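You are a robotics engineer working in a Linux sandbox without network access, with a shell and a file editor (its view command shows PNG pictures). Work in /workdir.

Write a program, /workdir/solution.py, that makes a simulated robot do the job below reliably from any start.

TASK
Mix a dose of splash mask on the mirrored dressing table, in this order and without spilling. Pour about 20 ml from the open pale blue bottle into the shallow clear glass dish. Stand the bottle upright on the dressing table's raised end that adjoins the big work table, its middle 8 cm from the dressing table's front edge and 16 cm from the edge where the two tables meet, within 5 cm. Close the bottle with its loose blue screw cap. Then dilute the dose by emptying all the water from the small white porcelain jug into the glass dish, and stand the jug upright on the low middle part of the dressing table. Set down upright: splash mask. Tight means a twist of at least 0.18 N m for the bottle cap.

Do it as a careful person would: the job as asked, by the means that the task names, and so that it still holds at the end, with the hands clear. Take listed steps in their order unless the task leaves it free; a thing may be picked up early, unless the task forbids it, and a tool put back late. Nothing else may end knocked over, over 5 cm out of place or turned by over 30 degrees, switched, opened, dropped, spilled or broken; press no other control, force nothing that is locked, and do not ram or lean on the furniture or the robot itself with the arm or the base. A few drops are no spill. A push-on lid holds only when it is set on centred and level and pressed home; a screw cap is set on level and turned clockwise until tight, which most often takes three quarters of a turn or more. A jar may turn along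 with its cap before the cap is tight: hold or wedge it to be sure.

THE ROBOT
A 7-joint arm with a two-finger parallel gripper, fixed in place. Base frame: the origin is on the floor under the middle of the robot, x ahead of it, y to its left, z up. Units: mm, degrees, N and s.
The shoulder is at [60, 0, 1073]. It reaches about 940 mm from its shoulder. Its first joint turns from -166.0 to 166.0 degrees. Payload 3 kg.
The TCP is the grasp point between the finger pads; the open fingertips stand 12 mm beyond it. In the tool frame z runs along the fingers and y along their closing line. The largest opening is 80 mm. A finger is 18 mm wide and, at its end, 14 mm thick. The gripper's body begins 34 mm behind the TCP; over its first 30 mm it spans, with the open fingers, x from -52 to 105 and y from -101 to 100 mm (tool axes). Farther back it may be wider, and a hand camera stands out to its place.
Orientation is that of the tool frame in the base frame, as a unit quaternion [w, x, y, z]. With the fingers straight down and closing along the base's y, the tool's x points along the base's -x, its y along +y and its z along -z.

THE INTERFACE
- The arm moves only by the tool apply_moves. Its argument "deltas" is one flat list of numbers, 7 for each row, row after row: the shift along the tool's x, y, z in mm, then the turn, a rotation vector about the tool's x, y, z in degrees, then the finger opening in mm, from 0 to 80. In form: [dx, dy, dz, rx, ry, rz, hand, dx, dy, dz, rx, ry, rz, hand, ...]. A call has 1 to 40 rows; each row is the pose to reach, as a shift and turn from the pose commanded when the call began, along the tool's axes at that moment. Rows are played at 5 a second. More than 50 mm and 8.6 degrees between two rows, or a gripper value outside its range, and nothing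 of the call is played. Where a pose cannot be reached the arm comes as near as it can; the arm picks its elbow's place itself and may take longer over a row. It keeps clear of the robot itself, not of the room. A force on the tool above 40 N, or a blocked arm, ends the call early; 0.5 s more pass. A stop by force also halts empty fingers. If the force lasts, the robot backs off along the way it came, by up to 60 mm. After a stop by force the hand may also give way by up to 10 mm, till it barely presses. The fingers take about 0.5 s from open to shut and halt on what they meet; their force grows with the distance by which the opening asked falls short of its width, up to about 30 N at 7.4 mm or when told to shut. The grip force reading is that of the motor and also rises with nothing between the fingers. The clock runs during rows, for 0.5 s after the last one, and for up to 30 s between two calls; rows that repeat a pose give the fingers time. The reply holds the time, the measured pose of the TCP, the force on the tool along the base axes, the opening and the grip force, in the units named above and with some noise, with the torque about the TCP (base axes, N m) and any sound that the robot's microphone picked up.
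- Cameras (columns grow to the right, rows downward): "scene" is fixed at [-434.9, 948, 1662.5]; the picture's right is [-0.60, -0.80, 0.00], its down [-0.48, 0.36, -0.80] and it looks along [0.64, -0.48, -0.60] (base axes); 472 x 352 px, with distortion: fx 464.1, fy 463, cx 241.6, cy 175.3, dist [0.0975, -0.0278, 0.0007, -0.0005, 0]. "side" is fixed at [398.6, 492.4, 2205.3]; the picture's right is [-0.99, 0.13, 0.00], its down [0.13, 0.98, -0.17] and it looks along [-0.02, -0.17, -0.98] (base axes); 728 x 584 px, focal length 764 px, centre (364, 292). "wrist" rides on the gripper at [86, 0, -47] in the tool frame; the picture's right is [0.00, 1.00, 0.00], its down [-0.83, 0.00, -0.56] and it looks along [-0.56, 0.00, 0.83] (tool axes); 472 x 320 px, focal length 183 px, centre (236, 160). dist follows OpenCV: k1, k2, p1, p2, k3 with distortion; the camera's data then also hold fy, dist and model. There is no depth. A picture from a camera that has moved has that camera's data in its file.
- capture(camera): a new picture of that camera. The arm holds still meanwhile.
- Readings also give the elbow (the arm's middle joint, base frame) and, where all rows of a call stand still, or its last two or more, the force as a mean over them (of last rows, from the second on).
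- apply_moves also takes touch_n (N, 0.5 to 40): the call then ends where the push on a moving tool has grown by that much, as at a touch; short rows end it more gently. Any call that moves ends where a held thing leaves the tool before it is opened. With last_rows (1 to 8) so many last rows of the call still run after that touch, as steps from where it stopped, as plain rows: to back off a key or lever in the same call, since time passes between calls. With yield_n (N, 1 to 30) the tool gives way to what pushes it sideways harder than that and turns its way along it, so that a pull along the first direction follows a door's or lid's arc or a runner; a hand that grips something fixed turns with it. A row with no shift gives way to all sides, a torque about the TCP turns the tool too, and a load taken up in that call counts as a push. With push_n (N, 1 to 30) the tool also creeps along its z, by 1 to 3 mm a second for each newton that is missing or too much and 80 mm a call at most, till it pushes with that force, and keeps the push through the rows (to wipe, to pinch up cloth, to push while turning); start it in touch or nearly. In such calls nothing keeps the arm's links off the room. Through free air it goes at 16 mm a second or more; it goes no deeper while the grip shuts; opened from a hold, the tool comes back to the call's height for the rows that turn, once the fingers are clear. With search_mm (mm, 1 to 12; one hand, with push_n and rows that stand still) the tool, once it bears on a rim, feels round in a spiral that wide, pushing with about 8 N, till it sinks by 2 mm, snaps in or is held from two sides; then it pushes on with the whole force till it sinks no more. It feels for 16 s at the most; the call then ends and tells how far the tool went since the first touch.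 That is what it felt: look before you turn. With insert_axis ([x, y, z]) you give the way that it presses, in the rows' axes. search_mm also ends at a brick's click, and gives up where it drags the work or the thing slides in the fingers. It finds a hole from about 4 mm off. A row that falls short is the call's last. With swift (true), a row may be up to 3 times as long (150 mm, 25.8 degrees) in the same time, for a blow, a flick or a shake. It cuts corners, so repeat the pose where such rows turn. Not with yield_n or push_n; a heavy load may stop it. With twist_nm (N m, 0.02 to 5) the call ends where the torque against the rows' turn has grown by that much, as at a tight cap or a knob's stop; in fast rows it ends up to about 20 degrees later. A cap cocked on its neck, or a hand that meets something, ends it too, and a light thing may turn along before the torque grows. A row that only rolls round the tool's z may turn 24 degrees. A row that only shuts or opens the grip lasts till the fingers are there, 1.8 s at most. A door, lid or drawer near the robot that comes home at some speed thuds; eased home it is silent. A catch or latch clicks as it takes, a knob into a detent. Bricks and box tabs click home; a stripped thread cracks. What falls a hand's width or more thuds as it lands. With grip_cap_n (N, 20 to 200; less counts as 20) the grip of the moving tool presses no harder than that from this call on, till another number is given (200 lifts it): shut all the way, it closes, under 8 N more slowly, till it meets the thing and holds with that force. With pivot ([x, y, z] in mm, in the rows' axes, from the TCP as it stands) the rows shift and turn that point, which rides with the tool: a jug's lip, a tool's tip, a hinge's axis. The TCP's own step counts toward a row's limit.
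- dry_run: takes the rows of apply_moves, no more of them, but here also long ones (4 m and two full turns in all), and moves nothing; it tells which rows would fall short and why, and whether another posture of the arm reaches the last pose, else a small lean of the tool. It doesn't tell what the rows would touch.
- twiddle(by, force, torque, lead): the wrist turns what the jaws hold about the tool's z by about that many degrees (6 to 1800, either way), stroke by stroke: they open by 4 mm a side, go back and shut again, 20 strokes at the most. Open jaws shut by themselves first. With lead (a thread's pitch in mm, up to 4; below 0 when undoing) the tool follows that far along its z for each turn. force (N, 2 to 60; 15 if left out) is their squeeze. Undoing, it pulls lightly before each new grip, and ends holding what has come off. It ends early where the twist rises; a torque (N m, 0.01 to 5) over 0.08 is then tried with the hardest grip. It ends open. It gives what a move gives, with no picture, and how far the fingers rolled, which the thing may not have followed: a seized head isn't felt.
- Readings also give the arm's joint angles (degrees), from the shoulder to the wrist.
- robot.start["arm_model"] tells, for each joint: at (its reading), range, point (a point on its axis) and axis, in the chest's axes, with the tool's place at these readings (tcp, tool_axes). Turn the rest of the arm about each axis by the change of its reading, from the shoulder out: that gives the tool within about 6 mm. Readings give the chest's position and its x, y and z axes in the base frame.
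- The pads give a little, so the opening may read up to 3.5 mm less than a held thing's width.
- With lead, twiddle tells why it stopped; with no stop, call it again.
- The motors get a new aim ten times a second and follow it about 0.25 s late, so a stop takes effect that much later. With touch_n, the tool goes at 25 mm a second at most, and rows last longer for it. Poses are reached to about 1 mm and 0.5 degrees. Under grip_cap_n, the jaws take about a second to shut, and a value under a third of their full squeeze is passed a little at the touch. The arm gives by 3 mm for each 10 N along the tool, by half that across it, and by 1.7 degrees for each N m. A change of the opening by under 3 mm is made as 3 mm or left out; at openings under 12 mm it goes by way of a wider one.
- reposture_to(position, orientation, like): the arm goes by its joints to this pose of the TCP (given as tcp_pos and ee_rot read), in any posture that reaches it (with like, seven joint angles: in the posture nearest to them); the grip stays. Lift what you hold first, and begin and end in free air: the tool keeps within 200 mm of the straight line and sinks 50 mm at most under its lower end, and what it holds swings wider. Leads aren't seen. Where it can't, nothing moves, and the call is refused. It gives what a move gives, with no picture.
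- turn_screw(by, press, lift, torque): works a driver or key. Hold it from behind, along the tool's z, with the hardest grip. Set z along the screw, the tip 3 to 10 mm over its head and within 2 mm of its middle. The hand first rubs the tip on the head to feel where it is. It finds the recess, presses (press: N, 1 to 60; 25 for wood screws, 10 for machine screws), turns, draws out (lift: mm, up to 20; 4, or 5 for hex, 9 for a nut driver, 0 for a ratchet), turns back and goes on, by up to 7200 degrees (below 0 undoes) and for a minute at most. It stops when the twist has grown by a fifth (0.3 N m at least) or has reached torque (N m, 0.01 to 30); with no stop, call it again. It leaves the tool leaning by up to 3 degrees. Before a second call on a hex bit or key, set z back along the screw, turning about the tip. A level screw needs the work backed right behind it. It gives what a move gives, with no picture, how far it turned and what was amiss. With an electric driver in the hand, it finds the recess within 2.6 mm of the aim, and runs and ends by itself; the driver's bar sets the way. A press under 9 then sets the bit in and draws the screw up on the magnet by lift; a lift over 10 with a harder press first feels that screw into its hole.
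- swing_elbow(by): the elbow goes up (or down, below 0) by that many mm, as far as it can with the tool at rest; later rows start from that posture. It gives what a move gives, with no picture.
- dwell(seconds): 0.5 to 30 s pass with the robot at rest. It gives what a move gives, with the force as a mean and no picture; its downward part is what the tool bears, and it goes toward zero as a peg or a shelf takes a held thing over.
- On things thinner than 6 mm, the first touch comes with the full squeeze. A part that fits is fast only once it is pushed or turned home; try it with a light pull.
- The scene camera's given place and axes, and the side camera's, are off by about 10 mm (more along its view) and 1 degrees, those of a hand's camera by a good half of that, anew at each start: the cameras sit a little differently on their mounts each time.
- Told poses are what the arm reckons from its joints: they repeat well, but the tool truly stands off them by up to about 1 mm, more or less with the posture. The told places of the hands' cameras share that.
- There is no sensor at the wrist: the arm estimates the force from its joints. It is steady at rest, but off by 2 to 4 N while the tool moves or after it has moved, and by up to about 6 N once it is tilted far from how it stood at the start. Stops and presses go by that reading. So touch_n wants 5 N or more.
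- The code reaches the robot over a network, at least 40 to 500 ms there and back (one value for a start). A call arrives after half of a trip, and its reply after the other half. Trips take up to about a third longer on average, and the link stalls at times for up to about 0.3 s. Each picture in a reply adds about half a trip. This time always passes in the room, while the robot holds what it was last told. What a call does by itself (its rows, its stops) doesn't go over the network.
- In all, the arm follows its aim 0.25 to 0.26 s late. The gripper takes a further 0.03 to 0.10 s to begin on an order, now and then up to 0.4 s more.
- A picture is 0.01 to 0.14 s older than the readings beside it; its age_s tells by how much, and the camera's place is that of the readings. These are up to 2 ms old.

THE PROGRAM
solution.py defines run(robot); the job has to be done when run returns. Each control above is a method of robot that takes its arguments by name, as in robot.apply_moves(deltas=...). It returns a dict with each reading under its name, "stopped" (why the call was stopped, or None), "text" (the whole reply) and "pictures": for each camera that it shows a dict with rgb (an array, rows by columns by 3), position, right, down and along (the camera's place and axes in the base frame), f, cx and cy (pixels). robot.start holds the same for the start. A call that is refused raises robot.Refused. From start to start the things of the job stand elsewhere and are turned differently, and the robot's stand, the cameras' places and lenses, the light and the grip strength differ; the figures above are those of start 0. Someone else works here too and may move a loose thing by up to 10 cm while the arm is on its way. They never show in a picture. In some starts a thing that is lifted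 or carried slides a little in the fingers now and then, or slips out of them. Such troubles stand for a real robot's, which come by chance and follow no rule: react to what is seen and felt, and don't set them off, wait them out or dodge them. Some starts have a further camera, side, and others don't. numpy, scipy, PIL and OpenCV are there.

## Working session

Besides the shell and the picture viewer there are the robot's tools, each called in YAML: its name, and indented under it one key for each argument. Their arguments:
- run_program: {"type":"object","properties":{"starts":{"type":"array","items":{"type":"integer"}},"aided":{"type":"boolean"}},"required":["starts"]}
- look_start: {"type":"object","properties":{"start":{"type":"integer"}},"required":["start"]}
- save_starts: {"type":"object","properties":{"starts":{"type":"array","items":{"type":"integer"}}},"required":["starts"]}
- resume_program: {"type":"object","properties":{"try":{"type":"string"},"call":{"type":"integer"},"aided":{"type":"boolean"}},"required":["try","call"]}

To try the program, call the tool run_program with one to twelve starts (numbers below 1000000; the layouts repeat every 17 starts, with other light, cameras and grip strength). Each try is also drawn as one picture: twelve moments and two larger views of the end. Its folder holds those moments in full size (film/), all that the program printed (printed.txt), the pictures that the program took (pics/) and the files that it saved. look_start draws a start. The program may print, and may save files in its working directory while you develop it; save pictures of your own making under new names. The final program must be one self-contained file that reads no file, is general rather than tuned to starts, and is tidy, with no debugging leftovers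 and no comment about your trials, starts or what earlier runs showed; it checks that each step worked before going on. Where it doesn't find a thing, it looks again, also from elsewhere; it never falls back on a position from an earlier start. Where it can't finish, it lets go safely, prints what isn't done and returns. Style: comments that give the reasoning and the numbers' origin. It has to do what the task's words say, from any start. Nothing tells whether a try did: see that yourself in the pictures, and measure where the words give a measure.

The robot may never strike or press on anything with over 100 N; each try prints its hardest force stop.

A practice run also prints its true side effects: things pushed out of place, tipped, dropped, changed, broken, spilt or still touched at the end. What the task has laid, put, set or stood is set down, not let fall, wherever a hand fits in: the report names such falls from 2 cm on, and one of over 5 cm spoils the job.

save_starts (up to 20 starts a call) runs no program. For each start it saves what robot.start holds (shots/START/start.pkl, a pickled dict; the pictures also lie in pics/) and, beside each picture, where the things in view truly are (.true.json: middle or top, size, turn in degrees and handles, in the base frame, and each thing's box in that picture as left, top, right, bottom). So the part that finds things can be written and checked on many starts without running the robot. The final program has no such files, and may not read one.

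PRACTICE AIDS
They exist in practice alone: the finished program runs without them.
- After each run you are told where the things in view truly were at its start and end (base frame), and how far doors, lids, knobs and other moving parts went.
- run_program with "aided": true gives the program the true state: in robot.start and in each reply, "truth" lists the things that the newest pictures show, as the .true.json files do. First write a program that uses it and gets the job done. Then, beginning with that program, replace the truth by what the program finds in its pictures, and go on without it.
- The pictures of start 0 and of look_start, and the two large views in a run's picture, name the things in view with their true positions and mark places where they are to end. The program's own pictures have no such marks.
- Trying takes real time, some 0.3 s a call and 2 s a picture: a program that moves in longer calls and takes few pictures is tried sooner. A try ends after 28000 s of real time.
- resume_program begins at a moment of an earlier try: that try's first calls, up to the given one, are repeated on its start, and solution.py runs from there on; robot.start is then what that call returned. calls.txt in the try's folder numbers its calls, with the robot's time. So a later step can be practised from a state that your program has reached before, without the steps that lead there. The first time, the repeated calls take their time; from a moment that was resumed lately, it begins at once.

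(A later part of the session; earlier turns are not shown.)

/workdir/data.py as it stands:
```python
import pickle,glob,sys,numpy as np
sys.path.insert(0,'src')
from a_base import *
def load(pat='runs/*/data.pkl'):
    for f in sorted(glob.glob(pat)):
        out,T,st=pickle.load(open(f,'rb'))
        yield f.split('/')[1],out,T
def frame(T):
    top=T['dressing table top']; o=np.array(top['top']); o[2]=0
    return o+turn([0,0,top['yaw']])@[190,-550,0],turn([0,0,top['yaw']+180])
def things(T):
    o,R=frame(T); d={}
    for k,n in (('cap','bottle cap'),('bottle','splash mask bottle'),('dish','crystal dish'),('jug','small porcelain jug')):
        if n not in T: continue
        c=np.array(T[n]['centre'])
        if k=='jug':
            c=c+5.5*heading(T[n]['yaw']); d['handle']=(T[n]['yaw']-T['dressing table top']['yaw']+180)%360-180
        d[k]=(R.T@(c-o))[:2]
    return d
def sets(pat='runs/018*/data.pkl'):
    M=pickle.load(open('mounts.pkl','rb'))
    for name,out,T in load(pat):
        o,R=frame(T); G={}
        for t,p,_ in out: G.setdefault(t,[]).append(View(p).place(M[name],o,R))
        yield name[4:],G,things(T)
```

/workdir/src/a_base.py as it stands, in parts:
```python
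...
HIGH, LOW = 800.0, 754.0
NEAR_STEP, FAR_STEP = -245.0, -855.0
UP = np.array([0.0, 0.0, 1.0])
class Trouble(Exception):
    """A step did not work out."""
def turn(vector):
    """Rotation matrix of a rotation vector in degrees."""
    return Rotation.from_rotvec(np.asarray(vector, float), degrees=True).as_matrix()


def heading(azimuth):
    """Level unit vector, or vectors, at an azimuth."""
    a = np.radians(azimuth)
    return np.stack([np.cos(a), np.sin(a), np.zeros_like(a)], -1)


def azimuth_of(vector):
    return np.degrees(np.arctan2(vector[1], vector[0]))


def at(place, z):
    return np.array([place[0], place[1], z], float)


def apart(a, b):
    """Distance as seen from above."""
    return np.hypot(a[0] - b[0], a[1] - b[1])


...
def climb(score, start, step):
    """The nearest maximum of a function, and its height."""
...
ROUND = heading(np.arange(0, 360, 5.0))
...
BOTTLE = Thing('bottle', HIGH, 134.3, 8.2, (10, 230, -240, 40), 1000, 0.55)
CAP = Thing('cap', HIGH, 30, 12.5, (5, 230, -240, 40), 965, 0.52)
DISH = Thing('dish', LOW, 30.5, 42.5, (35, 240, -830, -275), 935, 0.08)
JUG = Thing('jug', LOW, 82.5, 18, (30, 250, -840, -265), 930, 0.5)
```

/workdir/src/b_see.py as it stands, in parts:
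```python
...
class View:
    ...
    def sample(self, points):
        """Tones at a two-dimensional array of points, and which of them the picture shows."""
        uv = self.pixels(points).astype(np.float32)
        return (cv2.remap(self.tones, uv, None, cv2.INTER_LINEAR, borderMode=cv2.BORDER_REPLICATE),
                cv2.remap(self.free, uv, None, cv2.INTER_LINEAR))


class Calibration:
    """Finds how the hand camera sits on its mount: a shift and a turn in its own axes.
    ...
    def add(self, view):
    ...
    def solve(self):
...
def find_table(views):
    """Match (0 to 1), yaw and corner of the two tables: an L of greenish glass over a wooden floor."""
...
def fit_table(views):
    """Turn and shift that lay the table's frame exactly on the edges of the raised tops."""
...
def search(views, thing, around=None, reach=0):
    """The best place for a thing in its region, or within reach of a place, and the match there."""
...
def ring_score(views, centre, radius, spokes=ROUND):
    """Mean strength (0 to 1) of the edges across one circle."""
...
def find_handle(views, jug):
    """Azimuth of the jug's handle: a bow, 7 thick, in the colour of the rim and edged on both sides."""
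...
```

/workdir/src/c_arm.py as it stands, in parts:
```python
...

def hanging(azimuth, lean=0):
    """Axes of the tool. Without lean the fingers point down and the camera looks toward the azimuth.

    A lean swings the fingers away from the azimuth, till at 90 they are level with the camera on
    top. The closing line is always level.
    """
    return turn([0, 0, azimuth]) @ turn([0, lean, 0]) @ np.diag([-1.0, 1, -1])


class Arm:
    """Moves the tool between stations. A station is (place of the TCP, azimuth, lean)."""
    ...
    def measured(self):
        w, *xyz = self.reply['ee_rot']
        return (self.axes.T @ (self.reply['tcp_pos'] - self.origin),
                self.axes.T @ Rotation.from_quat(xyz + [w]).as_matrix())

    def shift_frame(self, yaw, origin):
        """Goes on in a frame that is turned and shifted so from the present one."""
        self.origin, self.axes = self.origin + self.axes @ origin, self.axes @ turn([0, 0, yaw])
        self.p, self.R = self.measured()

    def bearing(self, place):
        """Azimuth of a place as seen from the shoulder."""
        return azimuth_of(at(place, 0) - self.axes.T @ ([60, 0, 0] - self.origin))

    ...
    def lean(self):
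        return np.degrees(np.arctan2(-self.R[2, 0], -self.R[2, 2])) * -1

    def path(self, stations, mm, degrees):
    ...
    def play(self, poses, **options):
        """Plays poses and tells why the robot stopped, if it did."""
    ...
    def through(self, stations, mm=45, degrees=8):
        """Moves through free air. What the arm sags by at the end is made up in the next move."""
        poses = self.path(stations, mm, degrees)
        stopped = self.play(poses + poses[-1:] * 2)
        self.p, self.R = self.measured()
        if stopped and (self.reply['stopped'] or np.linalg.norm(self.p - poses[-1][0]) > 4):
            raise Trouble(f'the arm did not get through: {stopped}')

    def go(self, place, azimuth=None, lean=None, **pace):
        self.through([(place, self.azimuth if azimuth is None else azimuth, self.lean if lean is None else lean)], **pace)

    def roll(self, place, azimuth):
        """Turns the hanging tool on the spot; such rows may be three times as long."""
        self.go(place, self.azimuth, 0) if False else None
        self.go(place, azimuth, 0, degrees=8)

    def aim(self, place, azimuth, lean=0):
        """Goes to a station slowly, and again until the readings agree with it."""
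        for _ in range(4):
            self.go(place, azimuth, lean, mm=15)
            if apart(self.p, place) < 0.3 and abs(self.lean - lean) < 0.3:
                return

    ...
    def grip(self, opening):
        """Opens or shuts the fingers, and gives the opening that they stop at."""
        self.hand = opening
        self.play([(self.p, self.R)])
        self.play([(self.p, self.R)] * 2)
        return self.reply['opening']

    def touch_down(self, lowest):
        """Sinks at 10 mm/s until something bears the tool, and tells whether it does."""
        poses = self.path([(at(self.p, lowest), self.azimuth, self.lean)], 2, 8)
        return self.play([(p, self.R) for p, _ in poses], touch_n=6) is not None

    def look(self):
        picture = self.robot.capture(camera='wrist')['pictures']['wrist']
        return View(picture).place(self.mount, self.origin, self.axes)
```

```bash
cd /workdir && python - <<'E'
s=open('src/c_arm.py').read()
s=s.replace("return np.degrees(np.arctan2(-self.R[2, 0], -self.R[2, 2])) * -1","return np.degrees(np.arctan2(self.R[2, 0], -self.R[2, 2]))")
a=s.index("    def roll(self"); b=s.index("    def aim(")
s=s[:a]+'''    def rolled(self, by, degrees=22):
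        """Poses that turn the hanging tool on the spot, anticlockwise from above."""
        return [(self.p, self.R @ turn([0, 0, -a])) for a in np.linspace(0, by, int(abs(by) / degrees) + 2)[1:]]

    def roll(self, azimuth):
        poses = self.rolled(azimuth - self.azimuth)
        self.play(poses + poses[-1:])

    def travel(self, place, azimuth, lean=0):
        """Goes to a station by way of a height at which the hand clears all that stands on the table."""
        height = max(TRAVEL, place[2])
        stations = [(at(self.p, max(TRAVEL, self.p[2])), self.azimuth, self.lean)]
        if abs(azimuth - self.azimuth) > 60:    # the wrist turns that far only while the tool hangs
            stations += [(stations[0][0], self.azimuth, 0), (at(place, height), azimuth, 0)]
        self.through(stations + [(at(place, height), azimuth, lean), (place, azimuth, lean)])

'''+s[b:]
s=s.replace("def hanging(","TRAVEL = 1020    # the capped bottle stands 947 high, and the hand reaches 52 below a level tool\n\n\ndef hanging(")
open('src/c_arm.py','w').write(s)
E
cat > src/d_hold.py <<'E'
from a_base import *
from c_arm import *
from b_see import *
# ------------------------------------------------------------------------------ vessels in the hand

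@dataclass(frozen=True)
class Shape:
    outline: tuple   # (radius, height) pairs from the foot up
    lip: float       # how far from the axis the liquid leaves
    waist: float     # height at which the fingers take it from the side
    width: float     # the opening that they read there


SHAPES = {BOTTLE: Shape(((22, 0), (22, 25), (22, 50), (22, 75), (22, 105), (11, 134)), 9, 82, 41),
          JUG: Shape(((22, 0), (28, 12), (30, 25), (27, 40), (17, 55), (20, 82)), 27, 57, 27.5)}
HAND_CORNERS = np.array([(x, y, z) for x in (-52, 105) for y in (-45, 45) for z in (-34, -64)], float)


def headroom(points):
    """Heights that a carried vessel keeps: 7 over the dish's rim, and over the raised end near it."""
    raised = np.clip(np.minimum(points[:, 0] + 25, points[:, 1] - NEAR_STEP + 25) / 12, 0, 1)
    return DISH.top + 7 + raised * (HIGH - DISH.top)


class Hold:
    """How a thing sits in the fingers: its foot in the tool's frame, and the lean that sets it upright."""

    def __init__(self, thing, arm, place):
        self.thing, self.upright = thing, arm.lean
        self.foot = arm.R.T @ (at(place, thing.ground) - arm.p)
        self.foot[1] = 0    # the fingers centre it
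        self.opening = arm.reply['opening']

    def axes(self, upright=None):
        """The thing's axes in the tool's frame: x away from the hand, z up."""
        return hanging(180, self.upright if upright is None else upright).T

    def standing(self, place, azimuth):
        """The station at which the thing is upright with its foot at a place."""
        return place - hanging(azimuth, self.upright) @ self.foot, azimuth, self.upright

    def pouring(self, lip, azimuth, tilt):
        """The lowest safe station at which the vessel is tilted so, with its lip over a place."""
        shape, R = SHAPES[self.thing], hanging(azimuth, self.upright - tilt)
        hull = np.concatenate([r * ROUND[::6] + h * UP for r, h in shape.outline] + [[[shape.lip, 0, self.thing.height]]])
        hull = (hull @ self.axes().T + self.foot) @ R.T
        place = at(lip - hull[-1], 0)
        hull += place
        # The camera ends up lowest when the jug is upside down; the sachet under it is 767 high.
        place[2] = max((headroom(hull) - hull[:, 2]).max(), 777 - (HAND_CORNERS @ R.T)[:, 2].min())
        return place, azimuth, self.upright - tilt


def pool_radius(view, dish):
    """Radius of the milky pool and the strength of its edge: it is lighter and less green than glass."""
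    def edge(x):
        (inner, outer), shown = view.sample(at(dish + at(x, 0), POOL) + (x[2] + np.array([-0.8, 0.8]))[:, None, None] * ROUND)
        step = np.tanh((inner - outer) @ [1, -4, 0] / 0.2)
        return (step * shown[1]).sum() / max(shown[1].sum(), 30)

    start = max(((x, y, r) for x in range(-6, 7, 2) for y in range(-6, 7, 2) for r in np.arange(24, 40.0)), key=edge)
    (_, _, radius), strength = climb(edge, start, 0.5)
    return radius, strength


POOL = LOW + 12

E
cat > src/e_job.py <<'E'
from d_hold import *
# ---------------------------------------------------------------------------------------- the job

GOAL = np.array([80, -160, HIGH])     # from the task: 8 cm from the front edge, 16 cm from the seam
STAGE = np.array([78, -655, LOW])     # free ground on the low part, between the sachet and the incense holder


def note(*a, **k):
    pass


class Job:
    def __init__(self, robot):
        self.robot, self.arm = robot, Arm(robot)
        self.calibration = Calibration()
        self.places = {}
        self.hold = None

    # Finding

    def learn(self, views):
        """Improves the camera's calibration by new views."""
        arm = self.arm
        if len(self.calibration.marks) < 20:
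            for view in views:
                self.calibration.add(view)
            arm.mount = self.calibration.solve()
            for view in views + [mark[0] for mark in self.calibration.marks]:
                view.place(arm.mount, arm.origin, arm.axes)

    def survey(self):
        arm, views = self.arm, []
        for azimuths in ((80, 40, 0, -40), (-80, -120, 120)):
            for azimuth in azimuths:
                sweep = np.linspace(arm.bearing(arm.p), azimuth, 8)[1:]
                arm.through([(430 * heading(a) + 1200 * UP, a, 0) for a in sweep])
                views.append(arm.look())
            match, yaw, corner = find_table(views)
            if match > 0.47:
                break
        else:
            raise Trouble('the dressing table is not in sight')
        arm.shift_frame(yaw, corner)
        # Along the table, and then leaning: only views at different leans fix the camera's mount.
        for station in (((40, -760, 1030), -15, 0), ((60, -560, 1020), 20, 0), ((40, -330, 1030), -10, 0),
                        ((70, -150, 1060), 40, 0), ((-30, -40, 1030), 140, 60), ((10, -290, 1020), 120, 40)):
            arm.travel(np.array(station[0], float), *station[1:])
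            views.append(arm.look())
        self.learn(views)
        arm.shift_frame(*fit_table(views))
        for view in views:
            view.place(arm.mount, arm.origin, arm.axes)
        for thing in (BOTTLE, CAP, DISH, JUG):
            self.places[thing], score = search(views[4:], thing)
            note('coarse', thing, self.places[thing], score)

    def circle(self, spot, height):
        """Three views from over a spot, a third of a turn apart, so that the camera's errors cancel."""
        arm = self.arm
        azimuths = arm.bearing(spot) + np.array([-75, 45, 165])
        if arm.azimuth > azimuths[1]:
            azimuths = azimuths[::-1]
        if apart(arm.p, spot) < 25 and abs(arm.lean) < 2:
            arm.go(at(spot, height), lean=0)
        else:
            arm.travel(at(spot, height), np.clip(arm.azimuth, azimuths.min(), azimuths.max()))
        views = []
        for azimuth in azimuths:
            arm.roll(azimuth)
            views.append(arm.look())
        self.learn(views)
        return views

    def locate(self, thing):
        """Finds a thing from close by: first where it was last seen, then all over its region."""
        x0, x1, y0, y1 = thing.region
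        last = self.places[thing]
        spots = [last] + sorted((np.array([x, y, 0]) for x in (x0 + 50, x1 - 70) for y in np.arange(y0 + 70, y1, 140)),
                                key=lambda spot: apart(spot, last))
        visited = []
        while spots and len(visited) < 14:
            visited.append(spots.pop(0))
            views = self.circle(visited[-1], thing.hover)
            place, score = search(views, thing, visited[-1], 130)
            note('close', thing, place, score)
            if score >= thing.sure and apart(place, visited[-1]) < 15:
                if thing is not DISH:
                    place = at(climb(lambda x: ring_score(views, x, thing.radius), at(place, thing.top), 1)[0], thing.ground)
                self.places[thing] = place
                note('fine', thing, place, score)
                return views
            if score >= 0.6 * thing.sure and all(apart(place, spot) >= 15 for spot in visited):
                spots.insert(0, place)
        raise Trouble(f'the {thing.name} is not to be found')

    def still_there(self, thing):
        """A last look before the fingers go round a thing."""
        place, score = search([self.arm.look()], thing, self.places[thing], 15)
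        note('last', thing, place, score)
        return score > 0.8 * thing.sure and apart(place, self.places[thing]) < 4

    # Taking and setting down

    def take(self, thing, width):
        """Shuts the fingers and checks by their opening that they have the thing."""
        opening = self.arm.grip(0)
        note('take', thing, opening)
        if abs(opening - width) > 3:
            raise Trouble(f'the fingers shut to {opening} mm on the {thing.name}')
        self.hold = Hold(thing, self.arm, self.places[thing])

    def take_from_above(self, thing, azimuth, depth, width):
        arm, place = self.arm, self.places[thing]
        arm.hand = width + 26
        arm.roll(azimuth)
        arm.go(at(place, thing.top + 30), azimuth, 0)
        if not self.still_there(thing):
            raise Trouble(f'the {thing.name} has been moved')
        arm.aim(at(place, thing.top - depth), azimuth)
        self.take(thing, width)

    def take_from_side(self, thing, azimuth, lean):
        arm, shape = self.arm, SHAPES[thing]
        along = hanging(azimuth, lean)[:, 2]
        # The jug's neck is taken short of its axis, which keeps the fingertips out of the water's way.
        grasp = self.places[thing] + shape.waist * UP + (8 * heading(azimuth) if thing is JUG else 0)
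        arm.hand = shape.width + 30
        arm.travel(grasp - 85 * along, azimuth, lean)
        for gap in (45, 0):
            if not self.still_there(thing):
                raise Trouble(f'the {thing.name} has been moved')
            arm.go(grasp - gap * along, azimuth, lean, mm=15)
        arm.go(grasp, azimuth, lean)
        self.take(thing, shape.width)

    def check_hold(self):
        arm, hold = self.arm, self.hold
        view = arm.look()
        note('hold', hold, view, arm.p, arm.R, arm.reply['opening'])
        if arm.reply['opening'] < hold.opening - 6:
            self.hold = None
            raise Trouble(f'the {hold.thing.name} has slipped out')

    def set_down(self, place, azimuth):
        """Sets the held thing upright on a place by touch, lets go and backs off along the fingers."""
        arm, hold = self.arm, self.hold
        arm.go(*hold.standing(place + 12 * UP, azimuth), mm=15)
        self.check_hold()
        station = hold.standing(place, azimuth)
        arm.go(station[0] + 6 * UP, *station[1:], mm=15)
        if not arm.touch_down(station[0][2] - 15):
            raise Trouble(f'nothing bears the {hold.thing.name}')
        note('touched', arm.p[2] - station[0][2])
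        self.places[hold.thing] = at(arm.p + arm.R @ hold.foot, hold.thing.ground)
        self.let_go()

    def let_go(self):
        arm = self.arm
        arm.grip(min(80, arm.reply['opening'] + 28))
        self.hold = None
        arm.go(arm.p - 60 * arm.R[:, 2], mm=15)

    # The steps

    def pour_dose(self):
        arm = self.arm
        self.locate(DISH)
        self.locate(BOTTLE)
        bottle = self.places[BOTTLE]
        # Near the books the hand has to come more squarely, or its left end would meet them.
        azimuth = np.interp(bottle[0], [185, 205], [150, 165])
        self.take_from_side(BOTTLE, azimuth, 75)
        hold = self.hold
        self.check_hold()
        arm.go(*hold.standing(bottle + 10 * UP, azimuth), mm=5)
        self.check_hold()
        arm.go(*hold.standing(bottle + 42 * UP, azimuth), mm=15)
        self.check_hold()
        azimuth = 135
        lip = self.places[DISH] + 5 * heading(azimuth)
        stations = [hold.pouring(lip, azimuth, tilt) for tilt in range(0, 51, 10)]
        arm.through([(at(stations[0][0], arm.p[2]), *stations[0][1:])] + stations[1:], mm=20, degrees=5)
        self.check_hold()
        views = [arm.look()]
        arm.go(*hold.pouring(lip, azimuth, 62), mm=20, degrees=5)
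        views.append(arm.look())
        note('dish', DISH, *search(views, DISH, self.places[DISH], 110))
        tilt, ml = 70.0, 0
        while tilt < 110:
            arm.go(*hold.pouring(lip, azimuth, tilt), degrees=1)
            self.robot.dwell(seconds=0.5 if ml == 0 else 1.5)
            view = arm.look()
            radius, strength = pool_radius(view, self.places[DISH])
            ml = np.interp(radius, [24, 27, 30, 33, 36], [3, 7, 15, 25, 37]) if strength > 0.5 else 0
            note('pool', tilt, radius, strength, ml)
            if ml > 18.5:
                break
            tilt += np.clip((20 - ml) / 8, 0.4, 1.5)
        arm.through([hold.pouring(lip, azimuth, t) for t in (tilt - 8, 70, 62)], mm=20, degrees=4)
        note('pool', 62, *pool_radius(arm.look(), self.places[DISH]), 0)
        arm.through([hold.pouring(lip, azimuth, t) for t in range(50, -1, -10)], mm=20, degrees=5)

    def stand_bottle(self):
        arm, hold = self.arm, self.hold
        self.check_hold()
        arm.go(*hold.standing(at(arm.p + arm.R @ hold.foot, HIGH + 15), 135), mm=15)
        self.set_down(GOAL, 135)

    def close_bottle(self):
        arm = self.arm
        self.locate(CAP)
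        cap = self.places[CAP]
        # The hand is thinnest opposite the camera, so that side faces the bottle.
        lowest = arm.bearing(cap) - 105
        azimuth = np.clip((azimuth_of(self.places[BOTTLE] - cap) - lowest + 25) % 360 + lowest - 25, lowest, lowest + 300)
        self.take_from_above(CAP, azimuth, 11, 24.8)
        hold = self.hold
        self.check_hold()
        arm.go(at(arm.p, 990), mm=30)
        self.check_hold()
        self.locate(BOTTLE)
        self.check_hold()
        mouth = at(self.places[BOTTLE], BOTTLE.top)
        azimuth = arm.bearing(mouth) + 190
        arm.roll(azimuth)
        for hop in [np.zeros(3)] + [r * heading(a) for r, n in ((1.1, 6), (2.2, 12)) for a in np.arange(n) * 360 / n]:
            place = hold.standing(mouth + hop, azimuth)[0]
            arm.aim(place + 4 * UP, azimuth)
            arm.touch_down(place[2] - 25)
            note('hop', hop, arm.p - place)
            if arm.p[2] < place[2] - 5:
                break
        else:
            raise Trouble('the cap does not go onto the neck')
        heights = []
        for stroke in range(2):
            for _ in range(3):
                arm.play(arm.rolled(-80, 12), push_n=10)
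                arm.p, arm.R = arm.measured()
                heights.append(arm.p[2])
            arm.go(arm.p + 0 * UP)
            arm.grip(45)
            arm.roll(azimuth)
            arm.grip(0)
        note('screwed', heights)
        arm.grip(45)
        self.hold = None
        arm.go(at(arm.p, 930.5))
        arm.grip(0)
        for stroke in range(4):
            for _ in range(10):
                arm.play([(arm.p, arm.R)] * 3)
                push = arm.reply['force'][2]
                if push > 36:
                    break
                arm.play([(arm.p - min(8, 0.45 * (37.2 - push)) * UP, arm.R)])
            stopped = arm.play(arm.rolled(-15, 3))
            note('tighten', push, arm.reply['force'], arm.measured()[0], stopped)
            note('shot', arm.look())
        arm.play([(at(arm.p, z), arm.R) for z in np.linspace(arm.p[2], arm.measured()[0][2], 4)])
        self.let_go()

    def empty_jug(self):
        arm = self.arm
        self.locate(DISH)
        views = self.locate(JUG)
        jug = self.places[JUG]
        handle = find_handle(views, jug)
        note('handle', handle)
        azimuth = 100
        start = (handle - azimuth) % 180 + azimuth - 180
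        self.take_from_above(JUG, start, 6.5, 36.5)
        hold = self.hold
        self.check_hold()
        end = start + (azimuth - handle + 180 - 90 * np.sign(np.cos(np.radians(handle - start)))) % 360 - 180 + 90 * np.sign(np.cos(np.radians(handle - start)))
        arm.go(*hold.standing(jug + 10 * UP, start), mm=5)
        self.check_hold()
        arm.through([hold.standing(at([STAGE[0], jug[1]], LOW + 10), start), hold.standing(STAGE + 10 * UP, start),
                     hold.standing(STAGE + 10 * UP, end)], mm=15, degrees=6)
        self.set_down(STAGE, end)
        self.take_from_side(JUG, azimuth, 78)
        hold = self.hold
        self.check_hold()
        arm.go(*hold.standing(self.places[JUG] + 10 * UP, azimuth), mm=5)
        self.check_hold()
        dish, ahead = self.places[DISH], -heading(azimuth)
        way_in = [hold.pouring(dish + far * ahead, azimuth, tilt)
                  for tilt, far in ((0, 260), (20, 190), (40, 120), (55, 60), (65, 25))]
        arm.through([hold.standing(self.places[JUG] + 42 * UP, azimuth)] + way_in, mm=20, degrees=5)
        self.check_hold()
        note('dish', DISH, *search([arm.look()], DISH, self.places[DISH], 110))
        tilts = range(75, 151, 5)
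        pour = [hold.pouring(dish + np.interp(tilt, [75, 90, 140], [5, -4, 0]) * ahead, azimuth, tilt) for tilt in tilts]
        for k in range(0, len(pour), 4):
            arm.through(pour[k:k + 4], degrees=1.3)
            self.check_hold()
        self.robot.dwell(seconds=3)
        self.check_hold()
        arm.through(pour[::-2] + way_in[::-1], mm=20, degrees=5)

    def stand_jug(self):
        self.check_hold()
        self.arm.go(*self.hold.standing(STAGE + 42 * UP, 100), mm=20)
        self.set_down(STAGE, 100)
        self.arm.go(at(self.arm.p, TRAVEL))


def run(robot):
    job = Job(robot)
    try:
        for step in (job.survey, job.pour_dose, job.stand_bottle, job.close_bottle, job.empty_jug, job.stand_jug):
            step()
    except Trouble as trouble:
        print('not done:', step.__name__, trouble)
E
cat > src/z_dev.py <<'E'

# ======== development wrapper
import pickle, time, traceback
LOG = []
NAMES = {'bottle': 'splash mask bottle', 'cap': 'bottle cap', 'dish': 'crystal dish', 'jug': 'small porcelain jug'}
class Spy:
    def __init__(s, robot):
        s.robot, s.start, s.Refused, s.n, s.T = robot, robot.start, robot.Refused, 0, {}
        s.see(robot.start); s.last = robot.start
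    def see(s, r):
        s.T.update({t['name']: t for t in r.get('truth', [])})
    def __getattr__(s, name):
        def call(**k):
            r = getattr(s.robot, name)(**k); s.n += 1; s.see(r)
            if 'tcp_pos' in r: s.last = r
            e = {a: b for a, b in r.items() if a not in ('truth', 'pictures')}
            e['truth'] = {t['name']: t for t in r.get('truth', [])}
            if r.get('pictures') and name == 'capture': e['picture'] = list(r['pictures'].values())[0]
            LOG.append(('call', s.n, name, {a: b for a, b in k.items() if a != 'deltas'}, e))
            return r
        return call
def note(tag, *a):
    arm = JOB.arm
    def plain(x):
        if isinstance(x, Thing): return x.name
        if isinstance(x, Hold): return dict(thing=x.thing.name, foot=x.foot.copy(), upright=x.upright, opening=x.opening)
        if isinstance(x, View): return None
        return x
    LOG.append(('note', SPY.n, tag, [plain(x) for x in a], dict(origin=arm.origin, axes=arm.axes, mount=arm.mount.copy(), T=dict(SPY.T))))
_init = Job.__init__
def _spy_init(self, robot):
    global JOB
    JOB = self; _init(self, robot)
Job.__init__ = _spy_init
_run = run
def run(robot):
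    global SPY
    SPY = Spy(robot)
    try:
        (DEV if 'DEV' in globals() else _run)(SPY)
    except Exception:
        print(traceback.format_exc()[-900:])
    pickle.dump(({k: v for k, v in robot.start.items()}, LOG), open('log.pkl', 'wb'))
E
cat > mk.sh <<'E'
#!/bin/bash
cd /workdir/src; cat a_base.py b_see.py c_arm.py d_hold.py e_job.py "$@" | grep -vE '^from [a-z]_[a-z]+ import' > ../solution.py; cd ..; python -m pyflakes solution.py 2>/dev/null || python -m py_compile solution.py
E
cat > src/x_dry.py <<'E'

def DEV(robot):
    """Everything but the pours (the vessels are tilted to 62 only)."""
    global pool_radius
    pool_radius = lambda v, d: (33, 1)
    _p = Hold.pouring
    Hold.pouring = lambda s, lip, az, t: _p(s, lip, az, min(t, 70))
    _run(robot)
E
./mk.sh z_dev.py x_dry.py; wc solution.py; sed -i "s#sys.path.insert(0,'src')#sys.path.insert(0,'old')#" data.py
```

```text
  886  4964 40390 solution.py
```

run_program:
  starts: [4,0]
  aided: true

```text
start 4: the program ran to its end; ended at 319 s after 217 calls; force stops 0; side effects: none; picture: runs/020_start4/film.png
truly, at the start (base frame, mm): splash mask bottle middle [735.0, 230.0, 867.0], turned -150.0 degrees; crystal dish middle [632.0, 94.0, 770.0], turned -158.0 degrees; dressing table book end top [650.0, 300.0, 800.0], turned 180.0 degrees; small porcelain jug middle [629.0, -320.0, 795.0], turned -108.0 degrees; dressing table top top [760.0, -130.0, 754.0], turned 180.0 degrees; bottle cap middle [640.0, 350.0, 815.0], turned 180.0 degrees; bamboo stirrer middle [591.0, 510.0, 803.0], turned 3.0 degrees; mask brush middle [580.0, 565.0, 804.0], turned -4.0 degrees; jar lid middle [715.0, 490.0, 839.0], turned -90.0 degrees; clay mask jar middle [715.0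, 490.0, 821.0], turned -90.0 degrees; jar lid middle [766.0, 268.0, 829.0], turned -90.0 degrees; small glass jar middle [766.0, 268.0, 816.0], turned -90.0 degrees
truly, at the end (base frame, mm): splash mask bottle middle [646.0, 258.0, 867.0], turned 1.0 degrees; crystal dish middle [632.0, 94.0, 770.0], turned -158.0 degrees; dressing table book end top [650.0, 300.0, 800.0], turned 180.0 degrees; small porcelain jug middle [641.0, -232.0, 795.0], turned -82.0 degrees; dressing table top top [760.0, -130.0, 754.0], turned 180.0 degrees; torn-off sachet strip middle [707.0, -164.0, 754.0], its own corners [[754.0, -144.0, 754.0], [649.0, -162.0, 754.0], [647.0, -185.0, 754.0], [770.0, -163.0, 754.0]], 100% lying open; used backing paper middle [694.0, -49.0, 763.0], its own corners [[631.0, -7.0, 764.0], [645.0, -5.0, 764.0], [683.0, -101.0, 765.0], [668.0, -103.0, 761.0]], 58% lying open; torn mask sachet middle [670.0, -45.0, 758.0], its own corners [[740.0, -110.0, 757.0], [744.0, 15.0, 757.0], [603.0, 19.0, 760.0], [597.0, -105.0, 759.0]], 100% lying open; flower stopper middle [841.0, -34.0, 851.0], turned -128.0 degrees; wooden incense holder middle [812.0, -297.0, 763.0], turned -177.0 degrees; perfume bottle middle [844.0, -33.0, 795.0], turned -128.0 degrees; floss case lid middle [808.0, 17.0, 783.0], turned to -0.0 degrees (shut 0.0, open 115.0); lower mask half middle [861.0, -179.0, 755.0], its own corners [[825.0, -121.0, 755.0], [814.0, -228.0, 755.0], [889.0, -289.0, 755.0], [912.0, -77.0, 755.0]], 100% lying open; jar lid middle [749.0, 60.0, 774.0], turned -90.0 degrees; gold beaded ring middle [840.0, 62.0, 837.0], turned 180.0 degrees; dressing table wide drawer middle [719.0, -127.0, 662.0], slid to 0.0 (shut 0.0, open 257.0)
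truly, parts that move: dressing table top right drawer slides from 0 (shut) to 273 (open) mm: 0 at the start, 0 to 0 on the way, 0 at the end; dressing table wide drawer slides from 0 (shut) to 257 (open) mm: 0 at the start, 0 to 0 on the way, 0 at the end; floss case lid turns from 0 (shut) to 115 (open) degrees: -0 at the start, -0 to -0 on the way, -0 at the end; jewelry box top drawer slides from 0 (shut) to 95 (open) mm: 0 at the start, 0 to 0 on the way, 0 at the end; book cover turns from 0 (shut) to 175 (open) degrees: -0 at the start, -0 to -0 on the way, -0 at the end; dressing table top left drawer slides from 0 (shut) to 273 (open) mm: 0 at the start, 0 to 0 on the way, 0 at the end

start 0: the program ran to its end; ended at 439 s after 251 calls; force stops 0; side effects: none; picture: runs/020_start0/film.png
truly, at the start (base frame, mm): splash mask bottle middle [354.0, 571.0, 867.0], turned 102.0 degrees; crystal dish middle [334.0, 422.0, 770.0], turned 141.0 degrees; dressing table book end top [212.0, 566.0, 800.0], turned -135.0 degrees; small porcelain jug middle [662.0, 83.0, 795.0], turned 124.0 degrees; dressing table top top [594.0, 340.0, 754.0], turned -135.0 degrees; torn mask sachet middle [470.0, 336.0, 758.0], its own corners [[565.0, 340.0, 757.0], [480.0, 431.0, 757.0], [377.0, 334.0, 760.0], [461.0, 242.0, 759.0]], 100% lying open; torn-off sachet strip middle [580.0, 278.0, 754.0], its own corners [[599.0, 326.0, 754.0], [538.0, 239.0, 754.0], [553.0, 221.0, 754.0], [624.0, 323.0, 754.0]], 100% lying open; used backing paper middle [490.0, 351.0, 763.0], its own corners [[416.0, 335.0, 764.0], [425.0, 347.0, 764.0], [518.0, 306.0, 765.0], [509.0, 294.0, 761.0]], 58% lying open; flower stopper middle [583.0, 465.0, 851.0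], turned -83.0 degrees; jar lid middle [451.0, 467.0, 774.0], turned -45.0 degrees; floss case lid middle [524.0, 477.0, 783.0], turned to -0.0 degrees (shut 0.0, open 115.0); black jar middle [451.0, 467.0, 766.0], turned -45.0 degrees; perfume bottle middle [584.0, 468.0, 795.0], turned -83.0 degrees; gold beaded ring middle [515.0, 532.0, 837.0], turned -135.0 degrees
truly, at the end (base frame, mm): splash mask bottle middle [238.0, 532.0, 867.0], turned -118.0 degrees; crystal dish middle [334.0, 422.0, 770.0], turned 141.0 degrees; dressing table book end top [212.0, 566.0, 800.0], turned -135.0 degrees; small porcelain jug middle [581.0, 181.0, 795.0], turned -35.0 degrees; dressing table top top [594.0, 340.0, 754.0], turned -135.0 degrees; torn-off sachet strip middle [580.0, 278.0, 754.0], its own corners [[599.0, 326.0, 754.0], [538.0, 239.0, 754.0], [553.0, 221.0, 754.0], [624.0, 323.0, 754.0]], 100% lying open; used backing paper middle [490.0, 351.0, 763.0], its own corners [[416.0, 335.0, 764.0], [425.0, 347.0, 764.0], [518.0, 306.0, 765.0], [509.0, 294.0, 761.0]], 58% lying open; torn mask sachet middle [470.0, 336.0, 758.0], its own corners [[565.0, 340.0, 757.0], [480.0, 431.0, 757.0], [377.0, 334.0, 760.0], [461.0, 242.0, 759.0]], 100% lying open; flower stopper middle [583.0, 465.0, 851.0], turned -83.0 degrees; wooden incense holder middle [748.0, 258.0, 763.0], turned -132.0 degrees; perfume bottle middle [584.0, 468.0, 795.0], turned -83.0 degrees; floss case lid middle [524.0, 477.0, 783.0], turned to -0.0 degrees (shut 0.0, open 115.0); lower mask half middle [700.0, 377.0, 755.0], its own corners [[633.0, 393.0, 755.0], [701.0, 309.0, 755.0], [797.0, 319.0, 755.0], [663.0, 485.0, 755.0]], 100% lying open; jar lid middle [451.0, 467.0, 774.0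], turned -45.0 degrees; dental floss case middle [524.0, 477.0, 767.0], turned -67.0 degrees; gold beaded ring middle [515.0, 532.0, 837.0], turned -135.0 degrees
truly, parts that move: floss case lid turns from 0 (shut) to 115 (open) degrees: -0 at the start, -0 to -0 on the way, -0 at the end; dressing table top right drawer slides from 0 (shut) to 273 (open) mm: 0 at the start, 0 to 0 on the way, 0 at the end; dressing table wide drawer slides from 0 (shut) to 257 (open) mm: 0 at the start, 0 to 0 on the way, 0 at the end; book cover turns from 0 (shut) to 175 (open) degrees: -0 at the start, -0 to -0 on the way, -0 at the end; dressing table top left drawer slides from 0 (shut) to 273 (open) mm: 0 at the start, 0 to 0 on the way, 0 at the end; jewelry box top drawer slides from 0 (shut) to 95 (open) mm: 0 at the start, 0 to 0 on the way, 0 at the end; dressing table second right drawer slides from 0 (shut) to 273 (open) mm: 0 at the start, 0 to 0 on the way, 0 at the end
```

```bash
cd /workdir && cat > an.py <<'E'
import pickle,sys,glob,numpy as np
sys.path.insert(0,'src')
from d_hold import *
NAMES = {'bottle': 'splash mask bottle', 'cap': 'bottle cap', 'dish': 'crystal dish', 'jug': 'small porcelain jug'}
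np.set_printoptions(suppress=True,precision=1,linewidth=200)
def load(d): return pickle.load(open(d+'/log.pkl','rb'))
def true_place(T,n,ctx):
    t=T.get(NAMES[n])
    if not t: return np.full(3,np.nan)
    c=np.array(t['centre'])
    if n=='jug': c=c+5.5*heading(t['yaw'])
    return ctx['axes'].T@(c-ctx['origin'])
def pose(e,ctx):
    w,*x=e['ee_rot']; return ctx['axes'].T@(np.array(e['tcp_pos'])-ctx['origin']), ctx['axes'].T@Rotation.from_quat(x+[w]).as_matrix()
def fmt(x):
    if isinstance(x,(float,np.floating)): return '%.2f'%x
    if isinstance(x,(list,tuple)): return '['+' '.join(fmt(y) for y in x)+']'
    return str(x)[:70]
def show(d,tags=None):
    st,L=load(d); print('==',d); clock=0
    for e in L:
        if e[0]=='call':
            r=e[4]; clock=r.get('clock',clock)
            if (not tags or 'stop' in tags) and ((r['stopped'] and 'touch_n' not in e[3]) or 'out of reach' in r['text']): print(e[1],'STOP',r['stopped'],[l for l in r['text'].split('\n') if 'reach' in l],r.get('joint angles'))
            continue
        _,n,tag,a,ctx=e; T=ctx['T']
        if tags and tag not in tags: continue
        s=f'{n} {clock:.0f}s {tag} '
        if tag in('coarse','close','fine','last','dish'):
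            s+=f'{a[0]} {a[1][:2]} err {(a[1]-true_place(T,a[0],ctx))[:2]} score {a[2]:.2f}'
        elif tag=='hold':
            h,_,p,R,o=a[:5]; t=T.get(NAMES[h['thing']]); th={'bottle':BOTTLE,'jug':JUG,'cap':CAP}[h['thing']]
            A=hanging(180,h['upright']).T; c=h['foot']+A@[5.5 if h['thing']=='jug' and h['upright']>40 else 0,0,th.height/2]
            if t:
                tc=ctx['axes'].T@(np.array(t['centre'])-ctx['origin'])
                if h['thing']=='jug': tc=true_place(T,'jug',ctx) if h['upright']<40 else tc; c=h['foot']+A@[-5.5 if h['upright']>40 else 0,0,th.height/2]
                s+=f"{h['thing']} true-belief {R.T@(tc-p)-c} tilt {t['tilt']} belief {np.degrees(np.arccos((R@A)[2,2])):.1f} open {o} "+' '.join(fmt(x) for x in a[5:])
        elif tag=='shot':
            b,c=T[NAMES['bottle']],T[NAMES['cap']]; s+=f"{b['centre']} {c['centre']} yaw {c['yaw']} rel {(c['yaw']-b['yaw']+180)%360-180} tilt {b['tilt']}"
        elif tag=='handle':
            s+=f"{a[0]} true {(T[NAMES['jug']]['yaw']+180-azimuth_of(ctx['axes'][:,0])+180)%360-180:.0f}"
        else: s+=' '.join(fmt(x) for x in a)
        print(s)
if __name__=='__main__':
    for d in sorted(glob.glob('runs/'+sys.argv[1])): show(d,sys.argv[2:] or None)
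E
python an.py '020*'
```

```text
== runs/020_start0
20 43s coarse bottle [ 190. -212.] err [-0.5  0.3] score 0.77
20 43s coarse cap [ 75. -66.] err [-1.   0.5] score 0.80
20 43s coarse dish [  70. -305.] err [-1.4 -0.9] score 0.14
20 43s coarse jug [  67. -770.] err [0.2 0.4] score 0.73
27 57s close dish [  70. -305.] err [-1.4 -0.9] score 0.16
27 57s fine dish [  70. -305.] err [-1.4 -0.9] score 0.16
34 69s close bottle [ 189. -213.] err [-1.5 -0.7] score 0.81
34 69s fine bottle [ 189.5 -212.8] err [-1.1 -0.5] score 0.81
36 75s last bottle [ 189.5 -213.8] err [-1.1 -1.5] score 0.81
38 77s last bottle [ 189.5 -212.8] err [-1.1 -0.5] score 0.82
42 84s take bottle 41.50
43 84s hold bottle true-belief [ 0.  -0.5  0.7] tilt 0 belief 0.1 open 41.5 
45 87s hold bottle true-belief [0.8 0.1 1.1] tilt 0 belief 0.3 open 41.5 
47 89s hold bottle true-belief [ 0.6 -0.7  0.7] tilt 0 belief 0.2 open 41.5 
49 96s hold bottle true-belief [ 0.  -0.4  1.4] tilt 50 belief 50.2 open 41.5 
52 99s dish dish [  70. -306.] err [-1.4 -1.9] score 0.09
55 104s pool 70.00 33 1 25.00
57 107s pool 62 33 1 0
59 113s hold bottle true-belief [-0.2 -0.1  0.8] tilt 0 belief 0.1 open 41.5 
62 118s hold bottle true-belief [ 0.8 -0.2  0.9] tilt 0 belief 0.2 open 41.5 
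64 123s touched -0.10
74 139s close cap [ 75. -66.] err [-1.   0.5] score 0.83
74 139s fine cap [ 74.8 -66.3] err [-1.2  0.2] score 0.83
77 145s last cap [ 74.8 -67.3] err [-1.2 -0.8] score 0.48
83 154s take cap 24.80
84 154s hold cap true-belief [-0.2  0.3  0. ] tilt 0 belief 0.2 open 24.8 
86 158s hold cap true-belief [-0.1 -0.   0.1] tilt 1 belief 0.2 open 24.8 
93 168s close bottle [  79. -161.] err [-1.  -0.5] score 0.83
93 168s fine bottle [  79.  -161.3] err [-1.  -0.8] score 0.83
94 168s hold cap true-belief [-0.2 -0.2  0.2] tilt 1 belief 0.5 open 24.8 
100 183s hop [0. 0. 0.] [ 0.6  0.3 -0.8]
105 191s hop [1.1 0.  0. ] [ 0.4 -0.8 -0.8]
108 196s hop [0.6 1.  0. ] [-0.3  0.2 -0.9]
113 204s hop [-0.5  1.   0. ] [ 0.9  0.3 -0.7]
118 212s hop [-1.1  0.   0. ] [ 0.   0.7 -0.7]
123 220s hop [-0.6 -1.   0. ] [ 0.3 -0.1 -0.8]
125 223s hop [ 0.6 -1.   0. ] [ 0.1  0.3 -0.6]
130 231s hop [2.2 0.  0. ] [-0.5 -0.4 -0.7]
133 237s hop [1.9 1.1 0. ] [  0.1   0.4 -13.4]
153 274s screwed [939.70 938.50 937.60 931.70 931.40 931.30]
164 289s tighten 36.90 [-2.10 -2.40 36.20] [  84.5 -157.2  927.8] None
165 289s shot [239.0, 536.0, 867.0] [240.0, 535.0, 932.0] yaw 17.0 rel 90.0 tilt 1
171 299s tighten 37.10 [1.80 0.20 37.20] [  85.4 -158.3  927.8] None
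172 299s shot [241.0, 536.0, 867.0] [241.0, 535.0, 932.0] yaw 2.0 rel 90.0 tilt 0
174 303s tighten 36.80 [2.40 0.90 35.40] [  85.6 -159.2  927.7] None
175 303s shot [242.0, 535.0, 867.0] [242.0, 535.0, 932.0] yaw -13.0 rel 89.0 tilt 0
179 310s tighten 37.30 [4.60 -0.70 37.60] [  85.7 -159.1  927.6] None
180 310s shot [242.0, 535.0, 867.0] [241.0, 535.0, 932.0] yaw -28.0 rel 89.0 tilt 0
191 327s close dish [  70. -305.] err [-1.4 -0.9] score 0.16
191 327s fine dish [  70. -305.] err [-1.4 -0.9] score 0.16
198 339s close jug [  66. -771.] err [-0.8 -0.6] score 0.82
198 339s fine jug [  65.1 -770.9] err [-1.7 -0.5] score 0.82
198 339s handle -102.0 true -101
201 343s last jug [  66.1 -770.9] err [-0.7 -0.5] score 0.49
204 348s take jug 36.40
205 348s hold jug true-belief [-0.6 -0.5  0.3] tilt 0 belief 0.4 open 36.4 
207 351s hold jug true-belief [-0.8 -0.7  0.2] tilt 1 belief 0.1 open 36.4 
210 361s hold jug true-belief [-0.4 -0.4  0.6] tilt 1 belief 0.1 open 36.4 
212 365s touched 0.80
218 380s last jug [  74.5 -656.6] err [-0.9 -0.7] score 0.81
220 383s last jug [  74.5 -657.6] err [-0.9 -1.7] score 0.73
224 390s take jug 27.50
225 390s hold jug true-belief [-0.2 -0.1  0.4] tilt 0 belief 0.4 open 27.5 
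227 392s hold jug true-belief [-0.9  0.2  0.5] tilt 0 belief 0.3 open 27.5 
229 399s hold jug true-belief [-1.4 -0.3  0.6] tilt 65 belief 65.1 open 27.5 
230 399s dish dish [  71. -305.] err [-0.4 -0.9] score 0.08
232 403s hold jug true-belief [-1.6  0.1 -0.2] tilt 70 belief 69.9 open 27.5 
234 406s hold jug true-belief [-1.3 -0.5 -0.1] tilt 70 belief 69.9 open 27.5 
236 408s hold jug true-belief [-1.   0.3  0.5] tilt 71 belief 70.3 open 27.5 
238 411s hold jug true-belief [-1.5  0.2  0.9] tilt 70 belief 69.7 open 27.5 
240 416s hold jug true-belief [-1.5  0.2  0.9] tilt 70 belief 69.7 open 27.5 
242 423s hold jug true-belief [-1.4  0.4  0.3] tilt 1 belief 0.4 open 27.2 
245 428s hold jug true-belief [-1.4 -0.1  0.7] tilt 0 belief 0.2 open 27.5 
247 432s touched 1.10
== runs/020_start4
20 36s coarse bottle [ 174. -187.] err [ 3.5 -0.2] score 0.79
20 36s coarse cap [ 77. -67.] err [ 1.7 -0. ] score 0.79
20 36s coarse dish [  68. -323.] err [ 0.2 -0. ] score 0.11
20 36s coarse jug [  65. -741.] err [1.  1.2] score 0.68
27 49s close dish [  69. -324.] err [ 1.2 -1. ] score 0.15
27 49s fine dish [  69. -324.] err [ 1.2 -1. ] score 0.15
34 59s close bottle [ 172. -187.] err [ 1.5 -0.2] score 0.85
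34 59s fine bottle [ 171.9 -187.2] err [ 1.4 -0.5] score 0.85
36 65s last bottle [ 172.9 -187.2] err [ 2.4 -0.5] score 0.82
38 67s last bottle [ 172.9 -187.2] err [ 2.4 -0.5] score 0.83
42 73s take bottle 41.60
43 73s hold bottle true-belief [-0.3 -0.1 -0.5] tilt 0 belief 0.1 open 41.6 
45 75s hold bottle true-belief [-0.1 -0.1 -0.5] tilt 0 belief 0.0 open 41.6 
47 77s hold bottle true-belief [-0.2 -0.1 -0.4] tilt 0 belief 0.1 open 41.6 
49 83s hold bottle true-belief [ 0.1 -0.1 -0.7] tilt 50 belief 49.7 open 41.6 
52 85s dish dish [  72. -324.] err [ 4.2 -1. ] score 0.07
55 89s pool 70.00 33 1 25.00
57 92s pool 62 33 1 0
59 97s hold bottle true-belief [-0.2 -0.2 -1. ] tilt 0 belief 0.2 open 41.6 
62 102s hold bottle true-belief [-0.  -0.4 -1. ] tilt 0 belief 0.3 open 41.6 
64 105s touched -0.10
74 120s close cap [ 77. -67.] err [ 1.7 -0. ] score 0.83
74 120s fine cap [ 76.7 -67. ] err [ 1.4 -0.1] score 0.83
77 125s last cap [ 75.7 -68. ] err [ 0.4 -1.1] score 0.58
83 133s take cap 24.80
84 133s hold cap true-belief [ 0.2 -0.2 -0. ] tilt 0 belief 0.0 open 24.8 
86 136s hold cap true-belief [-0.   0.2 -0.1] tilt 0 belief 0.0 open 24.8 
93 144s close bottle [  81. -160.] err [ 0.5 -1. ] score 0.82
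93 144s fine bottle [  81.3 -159.7] err [ 0.8 -0.7] score 0.82
94 144s hold cap true-belief [ 0.7 -0.1  0.1] tilt 0 belief 0.4 open 24.8 
100 157s hop [0. 0. 0.] [ -0.5   1.1 -13.6]
120 189s screwed [938.80 937.70 936.70 931.90 931.50 931.50]
135 206s tighten 36.70 [-0.20 1.50 35.30] [  84.8 -156.1  927.6] None
136 206s shot [650.0, 262.0, 867.0] [650.0, 262.0, 932.0] yaw -19.0 rel -64.0 tilt 0
140 212s tighten 37.00 [0.40 -0.10 36.50] [  86.1 -156.9  927.5] None
141 212s shot [652.0, 261.0, 867.0] [652.0, 260.0, 932.0] yaw -34.0 rel -64.0 tilt 0
143 215s tighten 36.50 [1.40 0.20 36.50] [  85.9 -157.4  927.4] None
144 215s shot [652.0, 260.0, 867.0] [652.0, 260.0, 932.0] yaw -49.0 rel -65.0 tilt 0
146 218s tighten 36.60 [0.90 -1.50 37.00] [  86.7 -158.   927.5] None
147 218s shot [652.0, 259.0, 867.0] [652.0, 259.0, 932.0] yaw -64.0 rel -65.0 tilt 0
158 232s close dish [  68. -324.] err [ 0.2 -1. ] score 0.15
158 232s fine dish [  68. -324.] err [ 0.2 -1. ] score 0.15
165 243s close jug [  65. -742.] err [1.  0.2] score 0.82
165 243s fine jug [  64.7 -742.5] err [ 0.7 -0.3] score 0.82
165 243s handle 75.0 true 72
168 246s last jug [  64.7 -742.5] err [ 0.7 -0.3] score 0.57
171 250s take jug 36.50
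172 250s hold jug true-belief [-0.1  0.6  0.3] tilt 1 belief 0.3 open 36.5 
174 252s hold jug true-belief [-0.  -0.2  0.4] tilt 0 belief 0.2 open 36.5 
177 257s hold jug true-belief [-0.3  0.3  0.3] tilt 1 belief 0.2 open 36.5 
179 261s touched -0.10
184 270s last jug [  80.  -655.3] err [ 1.8 -0.9] score 0.83
186 272s last jug [  80.  -655.3] err [ 1.8 -0.9] score 0.80
190 277s take jug 27.50
191 277s hold jug true-belief [-0.2 -0.1  0.2] tilt 0 belief 0.0 open 27.5 
193 279s hold jug true-belief [-1.1 -0.8  0.4] tilt 0 belief 0.1 open 27.5 
195 285s hold jug true-belief [-0.9 -0.4  0. ] tilt 65 belief 65.0 open 27.5 
196 285s dish dish [  70. -328.] err [ 2.2 -5. ] score 0.03
198 288s hold jug true-belief [-1.5 -0.5  0.4] tilt 70 belief 70.0 open 27.5 
200 290s hold jug true-belief [-1.5 -0.5  0.4] tilt 70 belief 70.0 open 27.5 
202 293s hold jug true-belief [-1.6 -0.8  0.6] tilt 70 belief 69.9 open 27.5 
204 295s hold jug true-belief [-1.7 -0.7  0.3] tilt 70 belief 70.3 open 27.5 
206 299s hold jug true-belief [-1.7 -0.7  0.3] tilt 70 belief 70.3 open 27.5 
208 305s hold jug true-belief [-1.1 -0.1  0.4] tilt 0 belief 0.3 open 27.5 
211 309s hold jug true-belief [-1.4 -0.3  0.3] tilt 0 belief 0.2 open 27.5 
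213 312s touched 0.70
```

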